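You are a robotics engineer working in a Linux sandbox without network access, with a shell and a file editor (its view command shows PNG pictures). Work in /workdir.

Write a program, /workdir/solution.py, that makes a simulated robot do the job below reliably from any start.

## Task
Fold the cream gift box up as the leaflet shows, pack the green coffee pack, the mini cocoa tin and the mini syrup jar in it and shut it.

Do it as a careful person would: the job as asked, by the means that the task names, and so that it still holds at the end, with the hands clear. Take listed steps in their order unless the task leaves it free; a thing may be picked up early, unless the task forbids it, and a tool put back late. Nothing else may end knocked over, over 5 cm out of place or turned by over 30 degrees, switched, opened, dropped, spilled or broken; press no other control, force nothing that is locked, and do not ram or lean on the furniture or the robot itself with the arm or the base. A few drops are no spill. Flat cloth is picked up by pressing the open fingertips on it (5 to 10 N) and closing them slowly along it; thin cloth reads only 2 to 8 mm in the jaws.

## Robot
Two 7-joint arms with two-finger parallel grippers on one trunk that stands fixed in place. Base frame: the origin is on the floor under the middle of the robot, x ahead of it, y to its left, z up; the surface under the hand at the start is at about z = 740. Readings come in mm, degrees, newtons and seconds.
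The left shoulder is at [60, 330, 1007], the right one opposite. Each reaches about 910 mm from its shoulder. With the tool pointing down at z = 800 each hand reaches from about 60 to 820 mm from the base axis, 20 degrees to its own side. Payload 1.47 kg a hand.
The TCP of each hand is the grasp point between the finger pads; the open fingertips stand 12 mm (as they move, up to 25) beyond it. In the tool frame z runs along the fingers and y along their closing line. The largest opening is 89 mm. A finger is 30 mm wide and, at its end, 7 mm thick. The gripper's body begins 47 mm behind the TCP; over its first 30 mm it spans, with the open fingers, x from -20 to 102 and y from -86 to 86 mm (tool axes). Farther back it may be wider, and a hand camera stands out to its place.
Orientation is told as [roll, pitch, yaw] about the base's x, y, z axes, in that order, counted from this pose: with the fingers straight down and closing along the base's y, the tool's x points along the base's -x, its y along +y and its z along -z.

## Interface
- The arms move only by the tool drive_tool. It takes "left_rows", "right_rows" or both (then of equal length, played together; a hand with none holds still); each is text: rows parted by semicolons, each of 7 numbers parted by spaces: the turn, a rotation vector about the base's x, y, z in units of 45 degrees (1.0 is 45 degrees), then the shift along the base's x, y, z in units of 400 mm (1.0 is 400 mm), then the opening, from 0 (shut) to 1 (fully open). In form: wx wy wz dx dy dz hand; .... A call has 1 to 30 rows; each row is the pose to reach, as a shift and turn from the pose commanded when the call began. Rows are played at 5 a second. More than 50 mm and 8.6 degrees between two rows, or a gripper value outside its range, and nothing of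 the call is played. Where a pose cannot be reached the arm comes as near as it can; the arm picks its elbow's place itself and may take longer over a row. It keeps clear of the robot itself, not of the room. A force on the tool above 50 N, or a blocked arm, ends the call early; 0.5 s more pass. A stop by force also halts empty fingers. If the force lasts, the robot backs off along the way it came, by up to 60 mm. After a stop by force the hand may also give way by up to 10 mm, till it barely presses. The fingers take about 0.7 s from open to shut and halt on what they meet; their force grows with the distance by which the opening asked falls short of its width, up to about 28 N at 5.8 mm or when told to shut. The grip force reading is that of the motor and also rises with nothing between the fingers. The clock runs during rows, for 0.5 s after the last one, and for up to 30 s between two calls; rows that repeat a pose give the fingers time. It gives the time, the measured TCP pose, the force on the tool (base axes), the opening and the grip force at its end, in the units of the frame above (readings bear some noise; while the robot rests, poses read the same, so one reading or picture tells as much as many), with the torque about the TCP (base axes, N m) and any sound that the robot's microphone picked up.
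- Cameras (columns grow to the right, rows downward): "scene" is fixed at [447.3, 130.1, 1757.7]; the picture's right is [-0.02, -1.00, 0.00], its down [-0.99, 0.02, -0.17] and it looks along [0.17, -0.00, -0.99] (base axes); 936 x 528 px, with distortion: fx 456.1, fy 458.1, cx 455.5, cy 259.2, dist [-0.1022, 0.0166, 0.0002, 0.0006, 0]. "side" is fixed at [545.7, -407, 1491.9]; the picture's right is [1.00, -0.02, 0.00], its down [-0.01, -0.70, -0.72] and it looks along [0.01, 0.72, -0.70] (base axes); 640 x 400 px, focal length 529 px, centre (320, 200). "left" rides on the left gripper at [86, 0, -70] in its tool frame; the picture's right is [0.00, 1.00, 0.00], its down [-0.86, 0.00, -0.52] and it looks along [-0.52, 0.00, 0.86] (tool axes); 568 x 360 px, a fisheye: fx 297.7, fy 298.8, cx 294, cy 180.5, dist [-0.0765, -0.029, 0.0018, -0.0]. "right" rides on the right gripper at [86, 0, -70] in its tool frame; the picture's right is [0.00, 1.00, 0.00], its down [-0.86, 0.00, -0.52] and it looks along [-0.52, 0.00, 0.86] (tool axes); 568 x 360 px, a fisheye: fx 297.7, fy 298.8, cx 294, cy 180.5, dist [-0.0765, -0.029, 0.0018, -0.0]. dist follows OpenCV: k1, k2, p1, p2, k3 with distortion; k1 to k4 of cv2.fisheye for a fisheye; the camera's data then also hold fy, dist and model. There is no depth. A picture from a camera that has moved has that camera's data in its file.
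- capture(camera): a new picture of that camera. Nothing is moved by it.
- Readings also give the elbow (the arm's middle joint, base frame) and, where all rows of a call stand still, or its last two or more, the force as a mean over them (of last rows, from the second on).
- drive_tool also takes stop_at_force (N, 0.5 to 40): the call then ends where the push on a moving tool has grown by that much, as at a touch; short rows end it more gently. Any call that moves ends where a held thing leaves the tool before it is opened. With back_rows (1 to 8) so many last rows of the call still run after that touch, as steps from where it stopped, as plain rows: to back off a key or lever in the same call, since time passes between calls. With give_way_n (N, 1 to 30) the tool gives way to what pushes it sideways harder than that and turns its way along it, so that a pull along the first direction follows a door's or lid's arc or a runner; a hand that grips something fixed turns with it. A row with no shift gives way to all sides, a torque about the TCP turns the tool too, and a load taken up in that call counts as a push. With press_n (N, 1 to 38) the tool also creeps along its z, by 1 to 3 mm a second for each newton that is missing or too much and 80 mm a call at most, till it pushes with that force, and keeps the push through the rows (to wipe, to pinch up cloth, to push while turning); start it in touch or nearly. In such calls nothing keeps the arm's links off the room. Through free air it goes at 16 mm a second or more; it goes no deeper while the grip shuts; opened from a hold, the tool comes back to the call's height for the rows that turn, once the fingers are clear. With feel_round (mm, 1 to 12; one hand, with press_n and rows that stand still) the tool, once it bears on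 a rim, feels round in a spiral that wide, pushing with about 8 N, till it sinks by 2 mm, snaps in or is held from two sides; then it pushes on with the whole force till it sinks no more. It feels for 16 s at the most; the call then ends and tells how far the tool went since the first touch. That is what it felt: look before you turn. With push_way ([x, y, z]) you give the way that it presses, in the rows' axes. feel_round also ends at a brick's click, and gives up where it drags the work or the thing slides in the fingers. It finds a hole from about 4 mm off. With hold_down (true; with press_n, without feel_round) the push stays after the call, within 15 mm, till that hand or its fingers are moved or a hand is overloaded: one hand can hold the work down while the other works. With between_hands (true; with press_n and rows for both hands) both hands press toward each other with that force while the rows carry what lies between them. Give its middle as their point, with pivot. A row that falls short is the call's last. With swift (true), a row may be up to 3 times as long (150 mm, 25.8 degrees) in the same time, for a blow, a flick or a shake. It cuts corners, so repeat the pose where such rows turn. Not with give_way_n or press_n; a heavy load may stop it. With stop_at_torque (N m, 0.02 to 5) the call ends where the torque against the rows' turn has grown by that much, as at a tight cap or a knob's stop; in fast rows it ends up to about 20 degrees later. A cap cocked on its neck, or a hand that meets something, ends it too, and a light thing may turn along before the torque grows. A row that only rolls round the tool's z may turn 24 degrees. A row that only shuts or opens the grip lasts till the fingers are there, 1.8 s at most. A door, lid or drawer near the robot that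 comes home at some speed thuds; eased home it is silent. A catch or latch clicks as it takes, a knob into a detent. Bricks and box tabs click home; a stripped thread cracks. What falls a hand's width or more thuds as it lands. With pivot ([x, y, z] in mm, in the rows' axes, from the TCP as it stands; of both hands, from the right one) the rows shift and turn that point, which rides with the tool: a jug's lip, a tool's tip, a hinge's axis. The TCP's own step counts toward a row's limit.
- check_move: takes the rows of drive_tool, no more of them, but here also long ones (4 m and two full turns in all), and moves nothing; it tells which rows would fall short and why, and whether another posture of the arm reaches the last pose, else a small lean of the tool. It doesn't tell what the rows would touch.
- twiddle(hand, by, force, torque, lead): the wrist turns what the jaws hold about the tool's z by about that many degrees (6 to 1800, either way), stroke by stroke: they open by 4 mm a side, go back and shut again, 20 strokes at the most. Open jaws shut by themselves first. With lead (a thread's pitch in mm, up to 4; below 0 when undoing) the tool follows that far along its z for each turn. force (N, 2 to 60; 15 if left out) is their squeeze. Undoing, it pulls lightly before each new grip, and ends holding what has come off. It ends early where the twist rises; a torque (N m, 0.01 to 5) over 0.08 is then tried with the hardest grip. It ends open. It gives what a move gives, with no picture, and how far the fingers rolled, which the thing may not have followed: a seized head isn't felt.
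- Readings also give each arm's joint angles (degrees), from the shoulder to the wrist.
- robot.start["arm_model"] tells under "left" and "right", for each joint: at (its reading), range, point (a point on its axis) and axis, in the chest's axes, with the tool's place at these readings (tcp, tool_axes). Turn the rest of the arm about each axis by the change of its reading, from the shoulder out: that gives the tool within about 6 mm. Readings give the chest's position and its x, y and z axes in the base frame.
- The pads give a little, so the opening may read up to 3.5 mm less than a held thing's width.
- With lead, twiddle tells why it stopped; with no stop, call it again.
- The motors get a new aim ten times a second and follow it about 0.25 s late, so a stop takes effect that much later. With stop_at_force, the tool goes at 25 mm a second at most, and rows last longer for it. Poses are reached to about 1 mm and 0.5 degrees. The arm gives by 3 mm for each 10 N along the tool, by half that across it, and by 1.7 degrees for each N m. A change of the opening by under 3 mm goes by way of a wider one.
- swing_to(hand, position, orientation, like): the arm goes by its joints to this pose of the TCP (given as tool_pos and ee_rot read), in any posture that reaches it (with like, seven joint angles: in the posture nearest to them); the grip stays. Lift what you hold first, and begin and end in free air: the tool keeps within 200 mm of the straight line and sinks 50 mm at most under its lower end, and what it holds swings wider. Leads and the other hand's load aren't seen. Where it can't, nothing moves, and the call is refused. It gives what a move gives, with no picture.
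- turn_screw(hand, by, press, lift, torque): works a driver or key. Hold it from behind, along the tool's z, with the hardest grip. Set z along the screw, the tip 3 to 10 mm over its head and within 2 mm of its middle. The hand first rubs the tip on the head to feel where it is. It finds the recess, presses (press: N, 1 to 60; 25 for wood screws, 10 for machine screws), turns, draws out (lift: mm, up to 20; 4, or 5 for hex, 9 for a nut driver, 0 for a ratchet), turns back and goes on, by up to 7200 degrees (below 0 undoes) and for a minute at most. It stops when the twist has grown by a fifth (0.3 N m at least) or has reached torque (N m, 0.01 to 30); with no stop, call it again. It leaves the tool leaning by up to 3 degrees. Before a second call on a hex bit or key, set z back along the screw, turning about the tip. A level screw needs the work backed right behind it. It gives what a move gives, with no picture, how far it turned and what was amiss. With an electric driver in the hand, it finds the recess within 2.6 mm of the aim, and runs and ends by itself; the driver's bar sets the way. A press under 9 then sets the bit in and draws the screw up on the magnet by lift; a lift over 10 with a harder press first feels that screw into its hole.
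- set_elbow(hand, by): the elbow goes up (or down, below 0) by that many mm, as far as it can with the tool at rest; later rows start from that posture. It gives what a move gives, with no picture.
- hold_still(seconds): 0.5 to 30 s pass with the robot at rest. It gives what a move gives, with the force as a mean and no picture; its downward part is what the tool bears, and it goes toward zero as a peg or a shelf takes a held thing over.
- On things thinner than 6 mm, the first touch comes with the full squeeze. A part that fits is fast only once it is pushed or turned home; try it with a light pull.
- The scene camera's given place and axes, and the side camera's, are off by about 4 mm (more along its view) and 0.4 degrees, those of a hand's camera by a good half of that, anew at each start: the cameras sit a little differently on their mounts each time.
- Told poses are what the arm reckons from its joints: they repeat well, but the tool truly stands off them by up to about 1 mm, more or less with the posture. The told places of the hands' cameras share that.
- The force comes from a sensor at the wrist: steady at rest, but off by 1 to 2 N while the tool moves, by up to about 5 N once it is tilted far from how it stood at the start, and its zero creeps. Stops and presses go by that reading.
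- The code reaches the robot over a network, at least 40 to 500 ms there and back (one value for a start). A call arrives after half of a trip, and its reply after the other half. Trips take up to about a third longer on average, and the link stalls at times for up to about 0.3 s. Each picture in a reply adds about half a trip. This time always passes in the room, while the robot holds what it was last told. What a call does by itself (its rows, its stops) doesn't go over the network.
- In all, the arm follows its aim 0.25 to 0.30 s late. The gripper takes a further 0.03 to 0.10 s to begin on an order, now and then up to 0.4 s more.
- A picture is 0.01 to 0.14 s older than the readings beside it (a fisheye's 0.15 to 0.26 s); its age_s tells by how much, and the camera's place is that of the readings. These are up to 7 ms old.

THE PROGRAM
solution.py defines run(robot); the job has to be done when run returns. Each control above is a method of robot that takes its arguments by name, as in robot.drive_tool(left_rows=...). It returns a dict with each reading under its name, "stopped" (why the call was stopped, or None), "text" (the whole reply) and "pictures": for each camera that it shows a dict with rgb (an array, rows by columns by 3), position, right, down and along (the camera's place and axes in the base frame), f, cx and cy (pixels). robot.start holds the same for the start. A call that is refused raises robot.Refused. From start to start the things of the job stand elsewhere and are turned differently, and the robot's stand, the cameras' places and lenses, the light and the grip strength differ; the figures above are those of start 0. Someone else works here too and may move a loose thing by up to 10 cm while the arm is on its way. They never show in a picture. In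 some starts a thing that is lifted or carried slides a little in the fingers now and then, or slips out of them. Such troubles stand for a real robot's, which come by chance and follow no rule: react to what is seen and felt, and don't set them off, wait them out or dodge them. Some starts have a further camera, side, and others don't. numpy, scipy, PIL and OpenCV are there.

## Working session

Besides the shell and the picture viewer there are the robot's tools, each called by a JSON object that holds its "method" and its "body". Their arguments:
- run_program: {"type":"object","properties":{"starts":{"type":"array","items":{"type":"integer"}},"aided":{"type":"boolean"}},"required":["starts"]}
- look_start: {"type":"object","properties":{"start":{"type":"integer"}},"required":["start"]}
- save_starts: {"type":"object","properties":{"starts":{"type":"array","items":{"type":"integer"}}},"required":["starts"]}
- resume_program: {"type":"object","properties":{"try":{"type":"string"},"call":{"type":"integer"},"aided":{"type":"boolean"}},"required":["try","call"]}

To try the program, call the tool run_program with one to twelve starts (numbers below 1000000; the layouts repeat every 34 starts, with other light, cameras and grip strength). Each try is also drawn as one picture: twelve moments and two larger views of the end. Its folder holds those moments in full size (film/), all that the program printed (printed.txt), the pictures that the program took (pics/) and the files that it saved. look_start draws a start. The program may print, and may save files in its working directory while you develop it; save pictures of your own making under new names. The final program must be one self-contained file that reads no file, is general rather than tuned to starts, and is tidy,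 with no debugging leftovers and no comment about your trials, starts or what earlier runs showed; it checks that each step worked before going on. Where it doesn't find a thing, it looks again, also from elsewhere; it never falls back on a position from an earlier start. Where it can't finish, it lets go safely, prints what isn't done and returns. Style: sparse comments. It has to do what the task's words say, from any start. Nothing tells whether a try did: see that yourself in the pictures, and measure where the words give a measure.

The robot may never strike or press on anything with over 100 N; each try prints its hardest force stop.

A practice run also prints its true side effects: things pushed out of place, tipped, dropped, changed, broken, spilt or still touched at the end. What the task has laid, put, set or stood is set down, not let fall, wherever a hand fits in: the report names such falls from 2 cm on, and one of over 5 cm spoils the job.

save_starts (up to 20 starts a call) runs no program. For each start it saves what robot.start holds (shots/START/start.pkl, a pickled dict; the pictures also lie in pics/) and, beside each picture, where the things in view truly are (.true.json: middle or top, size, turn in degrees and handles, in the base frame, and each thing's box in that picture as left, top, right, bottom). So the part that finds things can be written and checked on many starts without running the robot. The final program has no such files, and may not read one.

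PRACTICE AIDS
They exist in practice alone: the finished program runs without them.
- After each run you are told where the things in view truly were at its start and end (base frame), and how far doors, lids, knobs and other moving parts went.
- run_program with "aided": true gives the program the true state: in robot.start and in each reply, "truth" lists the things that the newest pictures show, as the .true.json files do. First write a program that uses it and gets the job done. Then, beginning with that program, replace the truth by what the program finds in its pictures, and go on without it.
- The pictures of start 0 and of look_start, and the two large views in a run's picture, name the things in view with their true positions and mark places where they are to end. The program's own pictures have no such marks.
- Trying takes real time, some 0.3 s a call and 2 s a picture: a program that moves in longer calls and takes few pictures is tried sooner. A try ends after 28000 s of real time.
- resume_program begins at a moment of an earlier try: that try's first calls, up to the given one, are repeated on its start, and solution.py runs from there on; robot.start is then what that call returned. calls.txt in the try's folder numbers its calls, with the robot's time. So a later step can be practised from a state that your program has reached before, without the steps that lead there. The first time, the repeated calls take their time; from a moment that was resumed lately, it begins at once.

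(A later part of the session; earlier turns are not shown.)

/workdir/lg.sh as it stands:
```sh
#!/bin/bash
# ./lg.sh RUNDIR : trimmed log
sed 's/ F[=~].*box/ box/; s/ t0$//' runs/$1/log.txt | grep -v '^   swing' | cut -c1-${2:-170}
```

```bash
cd /workdir; cat dev/closing.py dev/main.py; ./lg.sh runs/080_start325 | tail -40 | cut -c1-260
```

```text
def lid_frame(box, opening, back=85):
    """x from the hinge along the lid, z out of its inner face."""
    return box.sub([HALF_DEPTH + HEIGHT * cos(back), 0, CARD / 2 + HEIGHT * sin(back)], rot(Y, opening - 180))


def tuck_frame(box, angle):
    return lid_frame(box, 95).sub([LID, 0, 0], rot(Y, -angle))


def bend_tuck(site):
    """Bends the tuck flap just so far that its spring will hold the lid shut."""
    set_straight(site)
    hold_side(site, 1)
    rig, box = site.rig, site.box

    def at(angle, gap, y=-58):
        return tuck_frame(box, angle).at([24, y, 0], tool(Y, -X), gap)

    start = site.angles.get('tuck', 0)
    rig.enter('right', [at(start, 36, -150), at(start, 36), at(60, 0), at(114, 0)])
    rig.go('right', at(start, 36), step=20, touch=10)
    rig.take('right', 'tuck flap', 1.2, 5)
    rig.go('right', *[at(a, 0) for a in (15, 30, 45, 60, 75, 90, 102, 114, 100, 85, 70, 58) if a > start])
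    site.shape({'tuck': 58})
    rig.release('right', 30, 95)
    rig.release('left', 24, 50)


def fold_wing(site, side):
    """Folds a wing flat onto the lid, so that it springs back to square. The other hand holds the lid by its tuck."""
    set_straight(site)
    rig, h, other = site.rig, HAND[side], HAND[-side]
    lid = lid_frame(site.box, 95)

    def at(angle):
        along, normal = cos(angle) * side * Y + sin(angle) * Z, cos(angle) * Z - sin(angle) * side * Y
        yaw = np.interp(angle, [0, 90, 170], [-15, 0, 25])
        R = tool(-side * Y - np.tan(np.radians(yaw)) * Z - .2 * X, X)
        return lid.at([58, side * WING_HINGE, 0] + 31 * along - (stand_off(R, normal) + CARD / 2) * normal, R, 0)

    sweep = [at(a) for a in (-25, *range(0, 161, 20), 170, 180)]
    holds = [tuck_frame(site.box, 58).at([9, side * v, 0], tool(-X, -side * Y), 32) for v in (40, 0, -40)]
    rig.go(other, rig.enter(other, *[[backed(hold, 60), hold] for hold in holds]).path[1], step=25, touch=10)
    rig.take(other, 'tuck flap', 1.2, 5)
    rig.move(other, -3 * Z)
    rig.enter(h, [backed(sweep[0], 50)] + sweep)
    rig.go(h, *sweep, step=10, turn=5)
    note(rig, 'wing', h)
    rig.go(h, *sweep[-2:3:-1], step=20)
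    rig.go(h, backed(rig.cmd[h], 60), step=25)
    rig.release(other, 24, 60)
    rig.park(other)
    site.look_from(site.box.out([0, 50 * side, 0]), [-X, rot(Z, -35) @ -X], 280)
    site.confirm(h + ' wing', 92, 45)


def lid_path(box, camera, start, back):
    """Poses that take the corner of lid and tuck, swing it down, lead the tuck in and press the lid shut."""
    def slant(opening):
        return np.clip(40, 65 - opening, 97 - opening)

    def at(opening, x, z, gap, finger):
        R = tool([-cos(slant(opening)), 0, sin(slant(opening))], camera)
        lid = lid_frame(box, opening, np.interp(start - opening, [8, 25], [back, 92]))
        return lid.at([x, 10, z], R, gap, tip(gap, 0, finger * np.sign(R[2, 1]) * gap / 2))

    def corner(opening, bend, wide=0.):
        gap = (27 * sin(bend) + CARD) / cos(slant(opening)) + wide
        return at(opening, LID + 27 * cos(bend) + CARD / 2, 27 * sin(bend), gap, 1)

    take = [backed(corner(start, 56, 16), 55), corner(start, 56, 16), corner(start, 75, 10), corner(start - 2, 90, 4)]
    swing = [corner(opening, np.interp(opening, [45, 80], [120, 100])) for opening in (85, 75, 65, 55, 45) if opening < start - 5]
    lead = [corner(36, 122), corner(29, 122), corner(23, 118), corner(19, 108)]
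    return take + swing + lead + [at(opening, LID - 26, -CARD / 2, 60, -1) for opening in (17, 8, -1)]


def backstop(box, back, yaw):
    """The way of the shut left hand to the back wall."""
    R = rot(Z, yaw) @ leaning(1, X, 60, -15)
    stop = box.at([HALF_DEPTH + 33 * cos(back) + 1.6 + stand_off(R, -X), 22, 33], R, 0)
    return [shifted(stop, box.R @ by) for by in ([25, 50, 50], [12, 0, 0], [0, 0, 0])]


def gauge_lid(site):
    """Finds the lid's angle from the whole outline of the box, seen from its right side."""
    site.rig.park('right')
    site.shape({'back': 91, 'lid': 88})
    sides = [site.box.R @ rot(Z, angle) @ -Y for angle in (0, -35, 35)]
    view, _ = site.look_from(site.box.out([0, -110, 0]), sides, 230)
    site.locate()
    options = [{'lid': lid, 'tuck': 92 if lid > 62 else 56} for lid in range(88, -1, -4)]
    shares = [np.divide(*met([view], card_shape({**site.angles, **option}), site.box)) for option in options]
    site.shape(options[np.argmax(shares - .007 * np.arange(len(options)))])
    note(site.rig, 'lid angle %d %s' % (site.angles['lid'], np.array(shares[:8]) * 100))
    return site.angles['lid']


def shut_lid(site):
    """The right hand takes the corner of lid and tuck between its fingers; the left one backs the box."""
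    set_straight(site, HANDS)
    rig, box, back = site.rig, site.box, site.angles['back']
    start = 180 - back - site.angles.get('lid', 0)
    paths = [lid_path(box, camera, start, back) for camera in (-Y, Y)]
    if start < 27:
        paths = [[backed(path[-3], 50)] + path[-3:] for path in paths]
    plan = rig.enter('right', *paths)
    way = rig.enter('left', *[backstop(box, back, yaw) for yaw in (-25, -10, 0)], beside=plan).path
    rig.go('left', *way[1:], step=20)
    rest = rig.force('right')[2]
    rig.go('right', *plan.path[:-6], step=9, turn=4)
    for pose in plan.path[-6:]:
        rig.go('right', pose, step=6, turn=4)
        note(rig, 'lid', 'right')
        if rig.force('right')[2] - rest > 12:
            break
    rig.grip('right', 66)
    rig.go('right', backed(rig.cmd['right'], 60), step=12)
    rig.go('left', *way[1::-1], step=20)
    if gauge_lid(site) < 82:
        raise Trouble('the lid did not stay shut')


def steps_for(site):
    return [('find the box', site.survey),
            ('raise the front wall', lambda: raise_front(site)),
            ('raise the back wall', lambda: raise_back(site)),
            ('turn in the left ears', lambda: fold_side(site, 1)),
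            ('turn in the right ears', lambda: fold_side(site, -1)),
            ('lock the left wall', lambda: lock_left(site)),
            ('lock the right wall', lambda: lock_right(site)),
            *[('pack the ' + item.name, lambda item=item: pack(site, item)) for item in site.items],
            ('bend the tuck flap', lambda: bend_tuck(site)),
            ('fold the right wing', lambda: fold_wing(site, -1)),
            ('fold the left wing', lambda: fold_wing(site, 1)),
            ('shut the lid', lambda: shut_lid(site))]


def stand_back(site):
    """Sets down any load, lets go and takes both hands away."""
    rig = site.rig
    for h in HANDS:
        try:
            if h in rig.held and rig.gap(h) > 20:
                rig.feel(h, -Z, 2, 90, 3)
            if h in rig.held:
                rig.release(h, min(rig.gap(h) + 18, SPAN), 70)
            elif rig.cmd[h][0][2] < TABLE + 150:
                rig.go(h, backed(rig.cmd[h], 70), step=15)
        except (Trouble, rig.robot.Refused) as trouble:
            print('While letting go:', trouble)
    try:
        rig.park(*HANDS)
    except (Trouble, rig.robot.Refused) as trouble:
        print('While moving away:', trouble)


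def work(site):
    steps = steps_for(site)
    for number, (name, step) in enumerate(steps):
        for attempt in range(4):
            try:
                note(site.rig, '== ' + name)
                step()
                break
            except (Trouble, site.rig.robot.Refused) as trouble:
                print('Trouble in the step "%s": %s' % (name, trouble))
                stand_back(site)
        else:
            print('Not done:', ', '.join(name for name, _ in steps[number:]))
            return
    stand_back(site)
    print('The box is folded, packed and shut.')


def run(robot):
    work(Site(Rig(robot)))sed: can't read runs/runs/080_start325/log.txt: No such file or directory
```

```bash
cd /workdir; cat dev/site.py dev/packing.py
```

```text
FLAT = card_shape({})
LOCKED = {'front ear': 90, 'back ear': 90, 'wall': 90, 'rim': 88, 'inner wall': 92}


class Site:
    """What is known of the table and the things on it."""

    def __init__(self, rig):
        self.rig, self.items = rig, goods()
        self.mounts = {camera: np.zeros(6) for camera in ('scene', 'left')}
        self.box, self.home, self.faces, self.edges = None, None, FLAT, None
        self.angles, self.loose, self.locked = {}, set(), set()

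    def look(self, camera):
        return View(self.rig.robot.capture(camera=camera)['pictures'][camera], self.mounts[camera])

    def look_from(self, point, sides, height=250):
        """A picture by the left hand of a point on the table, from the first of these sides that suits the arm."""
        above = np.array([min(point[0], 700), point[1], TABLE + height])
        paths = [[WORLD.at(above + .3 * height * side, tool(-Z, side), SPAN)] for side in sides]
        plan = self.rig.enter('left', *paths)
        return self.look('left'), plan.number

    def read_room(self, view):
        chart = Chart(view)
        self.edges = chart.edges()
        self.rig.wall = self.edges[2] - 2
        if self.box:
            self.rig.leaflet = chart.leaflet(*self.edges)

    def search(self, view, yaws):
        chart = Chart(view)
        front, right, left = self.edges
        near = self.box.o[:2] if self.box else np.array([front + 170, right + 240])
        return fit([view], self.faces, chart.search(self.faces, near, yaws, chart.within(front - 30, right - 30, left, 450)))

    def survey(self):
        """Finds the table, the leaflet and the blank, and learns the cameras' errors from the blank's outline."""
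        rig = self.rig
        self.read_room(View(rig.reply['pictures']['scene'], self.mounts['scene']))
        rig.wall -= 10
        rig.park('right')
        for attempt in range(4):
            for mount in self.mounts.values():
                mount[:] = 0
            scene = self.look('scene')
            self.box, share = self.search(scene, range(0, 360, 5))
            self.read_room(scene)
            rig.wall -= 10
            if share < .4:
                rig.park('left')
                continue
            self.spot_items(scene)
            sides, views = [-X, -Y, X, Y], []
            for _ in range(2):
                view, k = self.look_from(self.box.out([50, 0, 0]), sides)
                views.append(view)
                sides = [sides[k - 2], sides[k - 1], sides[k - 3]] if len(sides) == 4 else sides
            box, share = fit(views, FLAT, self.box, 24)
            box, share = fit(views + [scene], FLAT, box, 24, calibrate=True)
            shares = [fit([view], FLAT, box, 3)[1] for view in views + [scene]]
            note(rig, 'survey %s %s %s' % (np.array(shares) * 100, self.mounts['scene'], self.mounts['left']))
            if min(shares) > .3:
                self.box = box
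                self.shape({})
                self.read_room(scene)
                for view in [scene] + views:
                    self.spot_items(view)
                return
        raise Trouble('the flat box was not found')

    def spot_items(self, view):
        for item in self.items:
            if not item.packed:
                self.spot(item, view)

    def spot(self, item, view):
        """Looks for an item on the table in one picture, and notes its place if it is there."""
        high, low = Chart(view, item.size[2] - 4), Chart(view)
        near = high.spot(item, high.within(*self.edges, 520) & ~high.shadow(self.faces, self.box))
        if near is None:
            return False
        yaws = [0] if item.round else range(0, 180, 10)
        frame = low.search(item.faces, near, yaws, np.linalg.norm(low.POINTS - near, axis=2) < 25)
        frame, share = fit([view], item.faces, frame, 6)
        note(self.rig, 'spot %s %s %.0f %.2f' % (item.name, frame.o[:2], frame.yaw, share))
        # A faint outline will do where a picture from elsewhere has shown the item in the same place.
        agreed = any(np.linalg.norm(place - frame.o) < 6 < np.linalg.norm(eye - view.told.o) for eye, place in item.sightings)
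        item.sightings.append((view.told.o, frame.o))
        if share < (.1 if agreed else .4):
            return False
        item.frame = frame
        return True

    def spot_inside(self, item, view):
        """Looks for an item that was dropped in a picture from above the box."""
        chart = Chart(view)
        mouth = [(np.array([(x, y, 54) for x, y in mirrored([(-50, 84), (50, 84)])], float), True)]
        card = chart.cover(mouth, self.box)
        for other in self.items:
            if other.packed:
                card &= ~chart.shadow(other.faces, other.frame, 1)
        image = chart.tint(item, card) if item.dropped and card.sum() > 500 else None
        if image is None:
            return False
        floor = self.from_box(np.dstack([chart.POINTS, np.zeros(card.shape)])) < -15
        item.frame = chart.search(item.faces, self.box.o[:2], [0] if item.round else range(0, 180, 5), floor, image)
        note(self.rig, 'in box %s %s %.0f' % (item.name, self.box.into(item.frame.o), item.frame.yaw))
        return True

    def find(self, item):
        """Finds an item, looking from several places if need be."""
        if self.spot(item, self.look('scene')):
            return
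        front, _, left = self.edges
        places = [self.box.out([80, y, 0]) for y in (30, 130)] * item.dropped + [item.frame.o] * bool(item.frame)
        for place in places + [np.array([front + x, left - 170]) for x in (100, 250, 380)]:
            view, _ = self.look_from(place, [-X, -Y, X])
            if self.spot(item, view) or self.spot_inside(item, view) or self.spot(item, self.look('scene')):
                return
        raise Trouble('the %s was not found' % item.name)

    def shape(self, angles):
        self.angles.update(angles)
        self.faces = card_shape(self.angles, self.loose)
        self.place(self.box)

    def gauge(self, name, usual):
        """Measures the angle of a crease. Where it is hidden, it is taken to be the usual one."""
        views, angles = [self.look('scene'), self.look('left')], np.arange(0, usual + 21, 3)
        shapes = [card_shape({**self.angles, name: angle}, [name]) for angle in angles]
        scores = np.array([met(views, [(face, not firm) for face, firm in faces], self.box)[0] for faces in shapes])
        best = np.where(np.abs(angles - usual) > 15, (scores - 8) / 1.3, scores).argmax()
        peak = np.maximum(scores - .7 * scores[best], 0) * (np.abs(angles - angles[best]) < 7)
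        self.shape({name: peak @ angles / peak.sum() if scores[best] > 1.4 * np.median(scores) + 8 else usual})
        note(self.rig, 'gauge %s %.0f (%d/%d)' % (name, self.angles[name], scores[best], np.median(scores)))
        return self.angles[name]

    def confirm(self, name, usual, least):
        if self.gauge(name, usual) < least:
            raise Trouble('the crease of the %s is not bent enough' % name)

    def outline(self):
        """Points round the panels of the box, in its own frame, with the front wall upright."""
        return np.concatenate([ring(face, 30)[0] for face, _ in card_shape({**self.angles, 'front': 90})[::2]])

    def place(self, box):
        corners = np.concatenate([face for face, _ in self.faces])
        parts = corners[corners[:, 2] < 75], corners[corners[:, 2] > 75]
        self.box, self.rig.solids = box, [(box, part.min(0), part.max(0)) for part in parts if len(part)]

    def locate(self, free=()):
        """Finds the box again, and tells by how much (mm) it has moved. Free hands may be moved for a better view."""
        for attempt in range(3):
            scene = self.look('scene')
            views = [scene, self.look('left')]
            box, share = fit(views, self.faces, self.box, 8)
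            other, other_share = fit(views, self.faces, self.search(scene, self.box.yaw + np.arange(-60, 61, 5))[0], 8)
            if other_share > share + .08:
                box, share = other, other_share
            note(self.rig, 'locate %s %.1f share %.2f/%.2f' % (box.o[:2], box.yaw, share, other_share))
            if share > .3 or not free:
                break
            if 'right' in free:
                self.rig.park('right')
            if 'left' in free:
                self.look_from(self.box.o, [rot(Z, 120 * attempt + a) @ Y for a in (45, 90, 0)], 300)
        if share < .15:
            if free:
                raise Trouble('the box was lost from sight')
            return 0.
        moved = np.linalg.norm(box.o - self.box.o) + 2 * abs(wrap(box.yaw - self.box.yaw))
        self.place(box)
        return moved

    def from_box(self, points):
        """How far points are outside the walls of the box, seen from above."""
        return (np.abs(self.box.into(points)[..., :2]) - [HALF_DEPTH + 4, HALF_WIDTH + 2]).max(-1)

    def hand_room(self, poses):
        """How far the hand, with the space between its fingers, stays from the edges of the box at these poses."""
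        points, least = self.box.out(np.concatenate([ring(face, 6)[0] for face, _ in self.faces])), np.inf
        for p, R, gap in poses:
            x, y, z = ((points - p) @ R).T
            back = tip(gap)[2] - z
            wide = gap / 2 + np.interp(back, [10, 11, 40, 55, 70], [7, 13, 13, 22, 52])
            deep = np.where(back < 58, np.abs(x) - 15, np.abs(x - 40) - 70)
            least = min(least, np.maximum.reduce([np.abs(y) - wide, deep, -back]).min())
        return least

    def clearance(self, points, ignored=None):
        """How far points at the table's height are from the wall, the robot, the leaflet and the items."""
        gaps = [self.rig.wall - points[..., 1], points[..., 0] - 190]
        gaps += [self.rig.from_leaflet(points)] if self.rig.leaflet else []
        gaps += [np.linalg.norm((points - item.frame.o)[..., :2], axis=-1) - item.radius
                 for item in self.items if item.frame and not item.packed and item is not ignored]
        return np.min(gaps, 0)


def grasp(frame, item, lean, width):
    """The left hand astride an item that stands at a frame, leaning to that frame's -x. One that fell may lie on its side."""
    height = 18 if item.dropped else item.size[2] - 14
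    return frame.at([0, 0, height], leaning(1, -X, 0, lean), min(width + 20, SPAN))


def slot_of(site, item):
    return site.box.sub([*item.slot, 0])


def carry_path(site, pick, put):
    """Low, and round the open lid."""
    up, over = shifted(pick, CARRY * Z), shifted(put, CARRY * Z)
    u, v, _ = site.box.into(up[0])
    if u < 25 and v < 200:
        return [up, up, over]
    gate = site.box.out([np.clip(400 - site.box.o[0], -25, 25), 250, 0])
    gate[2] = up[0][2]
    first, second = (np.linalg.norm(gate - pose[0]) for pose in (up, over))
    return [up, (gate, *between(up, over, first / (first + second))[1:]), over]


def grasps(site, item, turns, leans):
    """The ways to take an item (heading, lean, width) that keep fingers and camera off its neighbours, roomiest first."""
    found = []
    for turn, lean in itertools.product(turns, leans):
        heading = wrap(turn + (site.box.yaw if item.round else item.frame.yaw))
        width = item.size[0] if turn % 180 else item.size[1]
        points = [(x, y * (width / 2 + 20), 0) for x in (-22, 0, 15) for y in (-1, 1)]
        points += [(x, y, 0) for x in (-100, -130) for y in (-22, 22)] * (lean > 20)
        frame = Frame.flat(*item.frame.o[:2], heading)
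        knuckles = frame.out([(-50 * sin(lean), y * (width / 2 + 55), 0) for y in (-1, 1)])
        descent = [shifted(grasp(frame, item, lean, width), up * Z) for up in np.linspace(0, HOVER, 11)]
        room = min(site.clearance(frame.out(points), item).min(), site.rig.wall - knuckles[:, 1].max(), site.hand_room(descent) - 4)
        if room > 0:
            found.append((min(room, 12) - .3 * lean - .03 * abs(wrap(heading - site.box.yaw - 30)), heading, lean, width))
    return [way[1:] for way in sorted(found, reverse=True)]


def free_spot(site, item):
    """A clear place beside the box, within easy reach."""
    spots = [site.box.out([x, y, 0]) for x in range(-40, 161, 20) for y in range(220, 341, 20)]
    return max((spot for spot in spots if spot[0] > site.edges[0] + 50),
               key=lambda spot: min(site.clearance(spot, item), 95) - .1 * np.linalg.norm(spot - site.box.out([0, 260, 0])))


def plan_pick(site, item):
    """A grasp and a plan that take an item to its slot, or else to a spot where it is easier to take."""
    options = []
    for direct in (True, False):
        turns = range(0, 360, 30) if item.round else range(0, 360, 180 if direct else 90)
        ways, paths = grasps(site, item, turns, (16, 26) if direct else (5, 16, 28, 40))[:8], []
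        spots = [None if direct else Frame.flat(*free_spot(site, item)[:2], 0 if width == item.size[1] else 80) for _, _, width in ways]
        for (heading, lean, width), spot in zip(ways, spots):
            pick = grasp(Frame.flat(*item.frame.o[:2], heading), item, lean, width)
            put = grasp(spot or slot_of(site, item), item, lean, width)
            carry = carry_path(site, pick, put) if direct else [shifted(pose, CARRY * Z) for pose in (pick, put)]
            paths.append([shifted(pick, HOVER * Z), pick, *carry, put])
        if paths:
            plan = site.rig.choose('left', paths, enough=12)
            options.append((min(plan.least, 12) + 4 * direct, plan, ways[plan.number], spots[plan.number]))
            if plan.least > 8:
                break
    return max((option for option in options if option[1].least >= 2), key=lambda option: option[0], default=[0])[1:]


def way_out(site, item):
    """The shift that takes an item on the table into the open, or one in the box toward its slot."""
    start = item.frame.o
    if site.from_box(start) < 0:
        return (slot_of(site, item) if item.round else site.box).o - start
    goal = free_spot(site, item)

    def worth(shift):
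        points = start + np.outer([.5, 1], shift)
        room = np.min([site.clearance(points, item), site.from_box(points), points[:, 0] - site.edges[0]])
        return min(room, 70) - .3 * np.linalg.norm(points[1] - goal)

    return max((70 * rot(Z, angle) @ X for angle in range(0, 360, 15)), key=worth)


def drag(site, item):
    """Drags an item that there is no room to grasp, with the shut fingertips on its top."""
    rig, start, shift = site.rig, item.frame.o, way_out(site, item)
    paths = []
    for lean, heading, camera in [(8, 0, -X), *itertools.product((25, 40, 55), (10, 35, 70, -35, -70), (X, -Y))]:
        R = rot(Z, site.box.yaw + heading) @ leaning(1, camera, 0, lean)
        top = WORLD.at(start - .06 * shift + item.size[2] * Z, R, 0, tip(0, -15 * camera[0] * (lean > 20)))
        paths.append([shifted(top, by) for by in (65 * Z, 0, shift, shift + 80 * Z)])
    rooms = [min(site.hand_room(path), 2) for path in paths]
    rig.enter('left', *[path for path, room in zip(paths, rooms) if room > max(rooms) - 2], enough=12)
    if rig.feel('left', -Z, 3, 70, 1.5):
        note(rig, 'on top at %.0f' % (rig.point('left', tip(0))[2] - TABLE), 'left')
        rig.move('left', shift, step=6)
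        note(rig, 'dragged', 'left')
        item.frame = Frame(start + shift, item.frame.R)
    rig.move('left', 80 * Z)
    rig.park('left')
    site.locate()


def deliver(site, item, pick, spot, lean, width):
    """Carries an item to a spot on the table, or else to its slot, lowers it until it bears and lets go."""
    rig = site.rig
    if spot:
        rig.go('left', shifted(pick, CARRY * Z, 0), step=25)
        item.frame = spot.sub([0, 0, 0], rot(Z, 90 * (width != item.size[1])))
    else:
        path = carry_path(site, pick, grasp(slot_of(site, item), item, lean, width))
        rig.go('left', *[shifted(pose, 0, 0) for pose in path[:2]], step=25)
        site.locate()
        item.frame = slot_of(site, item)
    put = grasp(spot or item.frame.sub(CARD * Z), item, lean, width)
    rig.go('left', shifted(put, CARRY * Z, 0), step=25)
    rig.go('left', shifted(put, 22 * Z, 0), step=12, touch=8)
    if rig.feel('left', -Z, 2.5, 32, 2) is None:
        raise Trouble('the %s met no floor' % item.name)
    note(rig, 'down at %.1f' % (rig.cmd['left'][0] - put[0])[2], 'left')
    rig.release('left', rig.gap('left') + 7.5, 90)


def pack(site, item):
    rig = site.rig
    set_straight(site)
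    for attempt in range(8):
        site.find(item)
        slot = slot_of(site, item)
        if np.linalg.norm(item.frame.o - slot.o) < 7 and (item.round or abs(sin(item.frame.yaw - slot.yaw)) < .15):
            break
        choice = not (item.round and site.from_box(item.frame.o) < 0) and plan_pick(site, item)
        if not choice:
            drag(site, item)
            continue
        plan, (heading, lean, width), spot = choice
        rig.follow('left', plan)
        before = item.frame
        if site.from_box(before.o) > 0 and not site.spot(item, site.look('left')):
            rig.park('left')
            continue
        turn = 0 if item.round else wrap(2 * (item.frame.yaw - before.yaw)) / 2
        pick = grasp(Frame.flat(*item.frame.o[:2], heading + turn), item, lean, width)
        room = rig.rehearse('left', rig.joints('left'), [rig.cmd['left'], pick, *plan.path[2:]])[0]
        if np.linalg.norm(item.frame.o - before.o) > 12 or abs(turn) > 12 or room < min(plan.least - 1, 4):
            continue
        rig.go('left', shifted(pick, 50 * Z), step=25)
        rig.go('left', pick, step=12, touch=8)
        rig.take('left', item.name, (min(item.size) if item.dropped else width) - 5, width + 4)
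        try:
            deliver(site, item, pick, spot, lean, width)
        except Trouble:
            item.dropped = True
            raise
        if not spot:
            break
    else:
        raise Trouble('the %s could not be put in its place' % item.name)
    item.packed = True
```

```bash
cd /workdir; cat lg.sh; ./lg.sh 080_start325 | tail -40 | cut -c1-260; cat dev/shim.py
```

```text
#!/bin/bash
# ./lg.sh RUNDIR : trimmed log
sed 's/ F[=~].*box/ box/; s/ t0$//' runs/$1/log.txt | grep -v '^   swing' | cut -c1-${2:-170}
plan 2 least 24 swing R c358 t584 F[0.8 0.  0.8] gap40.0/0.1 box[487, 58, 741] 0
take tuck flap R c363 t599 F[ 1.3 -0.1  1. ] gap2.8/25.4 box[489, 58, 742] 0 t1
plan 0 least 41 swing L c364 t600 F[0.8 0.  0.4] gap40.0/0.1 box[490, 59, 741] 0
wing L c368 t610 F[-3.5  2.3  1.6] gap0.0/22.6 box[490, 57, 742] 0
plan 0 least 46 swing R c372 t616 F[1.2 0.3 0.8] gap23.9/0.1 box[489, 58, 741] 0
plan 0 least 45 L c375 t624 F[0.5 0.  0.6] gap0.0/22.5 box[489, 58, 741] 0
gauge left wing 89 (11/1) c379 t629 box[489, 58, 741] 0
== shut the lid c379 t629 box[489, 58, 741] 0
locate [489.3  58.5] 0.8 share 0.90/0.90 c381 t629 box[489, 58, 741] 0
plan 0 least 66 L c381 t629 F[0.7 0.1 0.1] gap88.8/0.1 box[489, 58, 741] 0
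plan 0 least 50 R c382 t634 F[0.5 0.2 0.6] gap40.0/0.1 box[489, 58, 741] 0
plan 0 least 25 swing L c383 t638 F[0.8 0.4 0.4] gap40.0/0.0 box[489, 58, 741] 0
lid R c389 t652 F[-3.1 -0.2  3.6] gap34.0/1.4 box[494, 59, 741] 0
lid R c390 t654 F[-6.7 -0.9  7.7] gap38.4/6.6 box[496, 60, 741] 1
lid R c391 t655 F[-4.1  0.1  5.7] gap41.6/1.8 box[496, 60, 741] 1
lid R c392 t656 F[2.1 0.2 2.4] gap61.2/2.3 box[490, 59, 741] 1
lid R c393 t658 F[1.7 0.7 2.9] gap60.7/1.7 box[490, 59, 741] 1
lid R c394 t659 F[-2.3 -4.7 16.5] gap62.3/5.1 box[490, 59, 741] 1
plan 0 least 28 swing R c397 t664 F[ 1.1 -0.1  1.4] gap66.5/0.0 box[475, 60, 741] 5
plan 0 least 66 L c400 t670 F[ 1.  -0.1  0.1] gap0.0/23.1 box[474, 60, 741] 5
locate [474.6  60.3] 5.0 share 0.64/0.66 c404 t674 box[474, 60, 741] 5
lid angle 48 [52.3 51.9 52.2 53.1 54.7 51.4 52.6 53.9] c404 t674 box[474, 60, 741] 5
Trouble in the step "shut the lid": the lid did not stay shut
plan 0 least 47 swing L c404 t674 F[1.  0.3 0.1] gap88.8/0.0 box[474, 60, 741] 5
== shut the lid c407 t681 box[474, 60, 741] 5
locate [475.2  60.3] 5.1 share 0.64/0.64 c409 t681 box[474, 60, 741] 5
plan 0 least 35 R c409 t681 F[0.5 0.4 0.8] gap40.0/0.1 box[474, 60, 741] 5
plan 0 least 36 L c410 t685 F[1.  0.1 0.1] gap40.0/0.1 box[474, 60, 741] 5
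lid R c414 t694 F[-3.5 -0.3  2.6] gap33.6/1.8 box[476, 60, 741] 5
lid R c415 t696 F[-2.9  0.   2.1] gap36.1/1.9 box[476, 60, 741] 5
lid R c416 t697 F[-1.9  0.5  2. ] gap41.2/1.0 box[476, 60, 741] 5
lid R c417 t698 F[2.2 0.4 2. ] gap60.7/0.8 box[474, 60, 741] 6
lid R c418 t700 F[ 1.  -1.   3.3] gap60.7/1.0 box[474, 60, 741] 6
lid R c419 t700 F[ 1.1 -0.3  2.6] gap60.7/0.3 box[474, 60, 741] 6
plan 0 least 30 R c422 t705 F[0.6 0.1 0.5] gap65.5/0.2 box[474, 60, 741] 6
plan 0 least 64 L c423 t709 F[0.7 0.5 0.4] gap0.0/22.4 box[474, 60, 741] 6
locate [474.6  60.1] 6.0 share 0.76/0.77 c427 t712 box[474, 60, 741] 6
lid angle 88 [70.5 69.3 67.9 60.6 58.5 54.  56.9 58.9] c427 t712 box[474, 60, 741] 6
plan 0 least 46 L c427 t712 F[0.8 0.2 0.2] gap88.3/0.1 box[474, 60, 741] 6
The box is folded, packed and shut.


# ---- dev shim ----
import builtins, json, time
np.set_printoptions(precision=1,suppress=True,linewidth=200)
_log=open('log.txt','w')
_jl=open('joints.txt','w')
def print(*a): builtins.print(*a,file=_log,flush=True)
MODEL={'left': {'at': [-66.89, -62.67, 31.98, 135.38, 28.77, 101.67, 135.32], 'range': [[-175.0, 175.0], [-116.0, 118.0], [-175.0, 175.0], [-3.0, 181.0], [-175.0, 175.0], [-95.0, 178.0], [-175.0, 175.0]], 'point': [[60.0, 330.0, 0.0], [60.0, 330.0, 0.0], [-42.2, 90.6, 134.5], [-8.6, 98.5, 174.1], [246.7, 297.7, 310.0], [246.7, 297.7, 310.0], [301.0, 350.9, 213.0]], 'axis': [[0.0, 0.0, -1.0], [-0.9198, 0.3925, 0.0], [0.3487, 0.8171, -0.4592], [-0.6847, 0.5566, 0.4705], [-0.6977, -0.6872, -0.2025], [-0.7016, 0.7126, -0.001], [-0.0009, 0.0006, 1.0]], 'slides': [False, False, False, False, False, False, False], 'tcp': [301.1, 350.8, 63.2], 'tool_axes': [[-1.0, 0.0021, -0.0009], [0.0021, 1.0, -0.0006], [0.0009, -0.0006, -1.0]]}, 'right': {'at': [36.18, 12.6, 6.88, 90.8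, -1.54, 76.71, -136.75], 'range': [[-175.0, 175.0], [-116.0, 118.0], [-175.0, 175.0], [-3.0, 181.0], [-175.0, 175.0], [-95.0, 178.0], [-175.0, 175.0]], 'point': [[60.0, -330.0, 0.0], [60.0, -330.0, 0.0], [111.6, -292.3, 285.9], [148.9, -257.2, 274.6], [406.1, -18.1, 271.1], [406.1, -18.1, 271.1], [461.5, 34.0, 174.1]], 'axis': [[0.0, 0.0, 1.0], [-0.5903, 0.8072, 0.0], [0.1761, 0.1288, 0.9759], [-0.6804, 0.7323, 0.0261], [0.7088, 0.6668, -0.2302], [-0.6852, 0.7284, -0.0001], [-0.0001, -0.0003, -1.0]], 'slides': [False, False, False, False, False, False, False], 'tcp': [461.4, 33.9, 24.3], 'tool_axes': [[-1.0, -0.0001, 0.0001], [-0.0001, 1.0, -0.0003], [-0.0001, -0.0003, -1.0]]}}
TRUTH={}; FRESH={}
class Spy:
    def __init__(s,robot):
        s.r=robot; s.start=dict(robot.start); s.start.setdefault('arm_model',MODEL); s.Refused=robot.Refused; s.n=0; s.t=s.start.get('t',0); s.note(s.start)
    def note(s,r):
        s.t=r.get('t',s.t)
        if 'left_joint angles' in r: _jl.write(json.dumps([s.n]+[r[h+k] for h in HANDS for k in('_joint angles','_tool_pos','_ee_rot','_elbow','_force','_finger_gap')])+'\n'); _jl.flush()
        if r.get('truth'):
            FRESH.clear()
            for t in r['truth']: k=t['name'].replace('cream gift box ',''); TRUTH[k]=FRESH[k]=t
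        odd={k:v for k,v in r.items() if k not in('text','truth','pictures','t','stopped','arm_model','taken','age_s') and not k.startswith(('head pan','left_','right_','chest','stops so far','stopped')) and 'joints allow' not in k}
        if odd or r.get('stopped'): print('   ! call',s.n,(r.get('stopped') or '')[:90],str(odd)[:200])
    def __getattr__(s,name):
        def f(**kw):
            s.n+=1; r=getattr(s.r,name)(**kw); s.note(r)
            if name=='swing_to': print('   swing',kw['hand'],np.array(kw['like']).round(),np.array(r[kw['hand']+'_joint angles']).round(),r['t'])
            return r
        return f
PIV={'front wall':(-51.4,0),'back wall':(51.4,0),'left outer wall':(0,93.2),'right outer wall':(0,-93.2),'cream gift box':(0,0)}
def truebox():
    t=TRUTH['cream gift box']; P=[];Q=[]
    for k,uv in PIV.items():
        if k in FRESH: P.append(uv); Q.append(FRESH[k].get('pivot',FRESH[k]['centre'])[:2])
    yaw=t['yaw']+90
    if len(P)<3: return Frame.flat(*t['centre'][:2],yaw)
    P=np.array(P,float);Q=np.array(Q,float); p=P-P.mean(0); q=Q-Q.mean(0)
    y2=np.degrees(np.arctan2((p[:,0]*q[:,1]-p[:,1]*q[:,0]).sum(),(p*q).sum())); yaw=yaw+np.clip(wrap(y2-yaw),-.5,.5)*.7
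    return Frame.flat(*(Q.mean(0)-rot(Z,yaw)[:2,:2]@P.mean(0)),yaw)
SHORT={'front wall':'F','back wall':'B','lid':'lid','tuck flap':'tuck'}
for s_,S_ in(('left','L'),('right','R')): SHORT.update({s_+' front ear':S_+'fe',s_+' back ear':S_+'be',s_+' outer wall':S_+'o',s_+' wall top':S_+'t',s_+' inner wall':S_+'i',s_+' lid wing':S_+'w'})
def st(rig,tag,h=None,B=None):
    t=TRUTH.get('cream gift box')
    s='%s c%d t%.0f '%(tag,rig.robot.n,rig.robot.t)
    if h: s+='F%s gap%.1f/%.1f '%(rig.force(h) if B is None else B.R.T@rig.force(h),rig.gap(h),rig.reply.get(h+'_finger_force',0))
    if t: s+=' '.join('%s%s%.0f'%(v,'=' if k in FRESH else '~',TRUTH[k]['now']) for k,v in SHORT.items() if k in TRUTH and abs(TRUTH[k]['now'])>1.5)+' box%s %.0f t%s'%([int(c) for c in t['centre']],wrap(t['yaw']+90),t['tilt'])
    print(s)
def snap(rig,c,name):
    p=rig.robot.capture(camera=c)['pictures'][c]; cv2.imwrite(name+'.png',p['rgb'][...,::-1]); json.dump({k:(v.tolist() if hasattr(v,'tolist') else v) for k,v in p.items() if k!='rgb'},open(name+'.json','w')); return p

def note(rig,tag,h=None): st(rig,tag+(' '+h[0].upper() if h else ''),h)

import pickle, base64
def _fr(f): return f and (f.o.tolist(),f.R.tolist())
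def save_state(site,name):
    r=site.rig
    pickle.dump(dict(step=name,n=r.robot.n,box=_fr(site.box),edges=site.edges,wall=r.wall,leaflet=_fr(r.leaflet),mounts={k:v.tolist() for k,v in site.mounts.items()},
        home=_fr(site.home),angles=site.angles,loose=site.loose,locked=site.locked,items=[(_fr(i.frame),i.packed) for i in site.items],held=r.held,cmd={h:(c[0].tolist(),c[1].tolist(),float(c[2])) for h,c in r.cmd.items()},truth=TRUTH),open('state_%d.pkl'%r.robot.n,'wb'))
def load_state(robot,text):
    d=pickle.loads(base64.b64decode(text)); TRUTH.update(d['truth']); spy=Spy(robot); spy.n=d['n']; site=Site(Rig(spy)); r=site.rig
    fr=lambda f: f and Frame(f[0],np.array(f[1]))
    site.box,site.edges,r.wall,r.leaflet,site.angles,site.loose,r.held=fr(d['box']),d['edges'],d['wall'],fr(d['leaflet']),d['angles'],d['loose'],d['held']
    for k,v in d['mounts'].items(): site.mounts[k][:]=v
    for i,(f,p) in zip(site.items,d['items']): i.frame,i.packed=fr(f),p
    r.cmd={h:(np.array(c[0]),np.array(c[1]),c[2]) for h,c in d['cmd'].items()}
    site.locked=d.get('locked',set()); site.shape({}); site.home=fr(d.get('home')) or site.box
    return site,d['step']
_steps_for=steps_for
FIRST=LAST=None
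def steps_for(site):
    steps=_steps_for(site); names=[n for n,_ in steps]
    steps=steps[names.index(FIRST) if FIRST else 0:names.index(LAST)+1 if LAST else None]
    def wrapped(name,step):
        def f():
            if hasattr(site.rig.robot,'n'): save_state(site,name)
            step()
            if name==LAST: save_state(site,(names+[''])[names.index(name)+1]); raise Done
        return f
    return [(n,wrapped(n,s)) for n,s in steps]
class Done(Exception): pass
VERB=False
_play=Rig.play
def _vplay(rig,paths,*a,**k):
    _play(rig,paths,*a,**k)
    if VERB:
        h=list(paths)[0]; B=truebox() if TRUTH else WORLD
        st(rig,'   . %s %s'%(h[0].upper(),B.into(rig.point(h,tip(rig.gap(h))))),h)
Rig.play=_vplay

DROPS={}
_play2=Rig.play
def _dplay(rig,paths,step=45.,turn=8.,touch=None):
    what=rig.held.get('left',[None])[0]
    if DROPS.get(what) and list(paths)==['left']:
        B=truebox(); rows=dense([rig.cmd['left']]+list(paths['left']),step,turn); ys=[B.into(r[0])[1] for r in [rig.cmd['left']]+rows]; y=DROPS[what][0]
        if ys[0]>y>=ys[-1]:
            DROPS[what].pop(0); k=next(i for i,v in enumerate(ys[1:]) if v<=y); at=between(([rig.cmd['left']]+rows)[k],rows[k],(ys[k]-y)/(ys[k]-ys[k+1]))
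            _play2(rig,{'left':rows[:k]+[at]},step,turn); g=rig.gap('left'); held=rig.held.pop('left'); rig.grip('left',g+10); rig.move('left',60*Z); rig.grip('left',0); print('DROPPED',what,y)
            raise Trouble('the %s slipped out of the fingers' % what)
    return _play2(rig,paths,step,turn,touch)
Rig.play=_dplay
```

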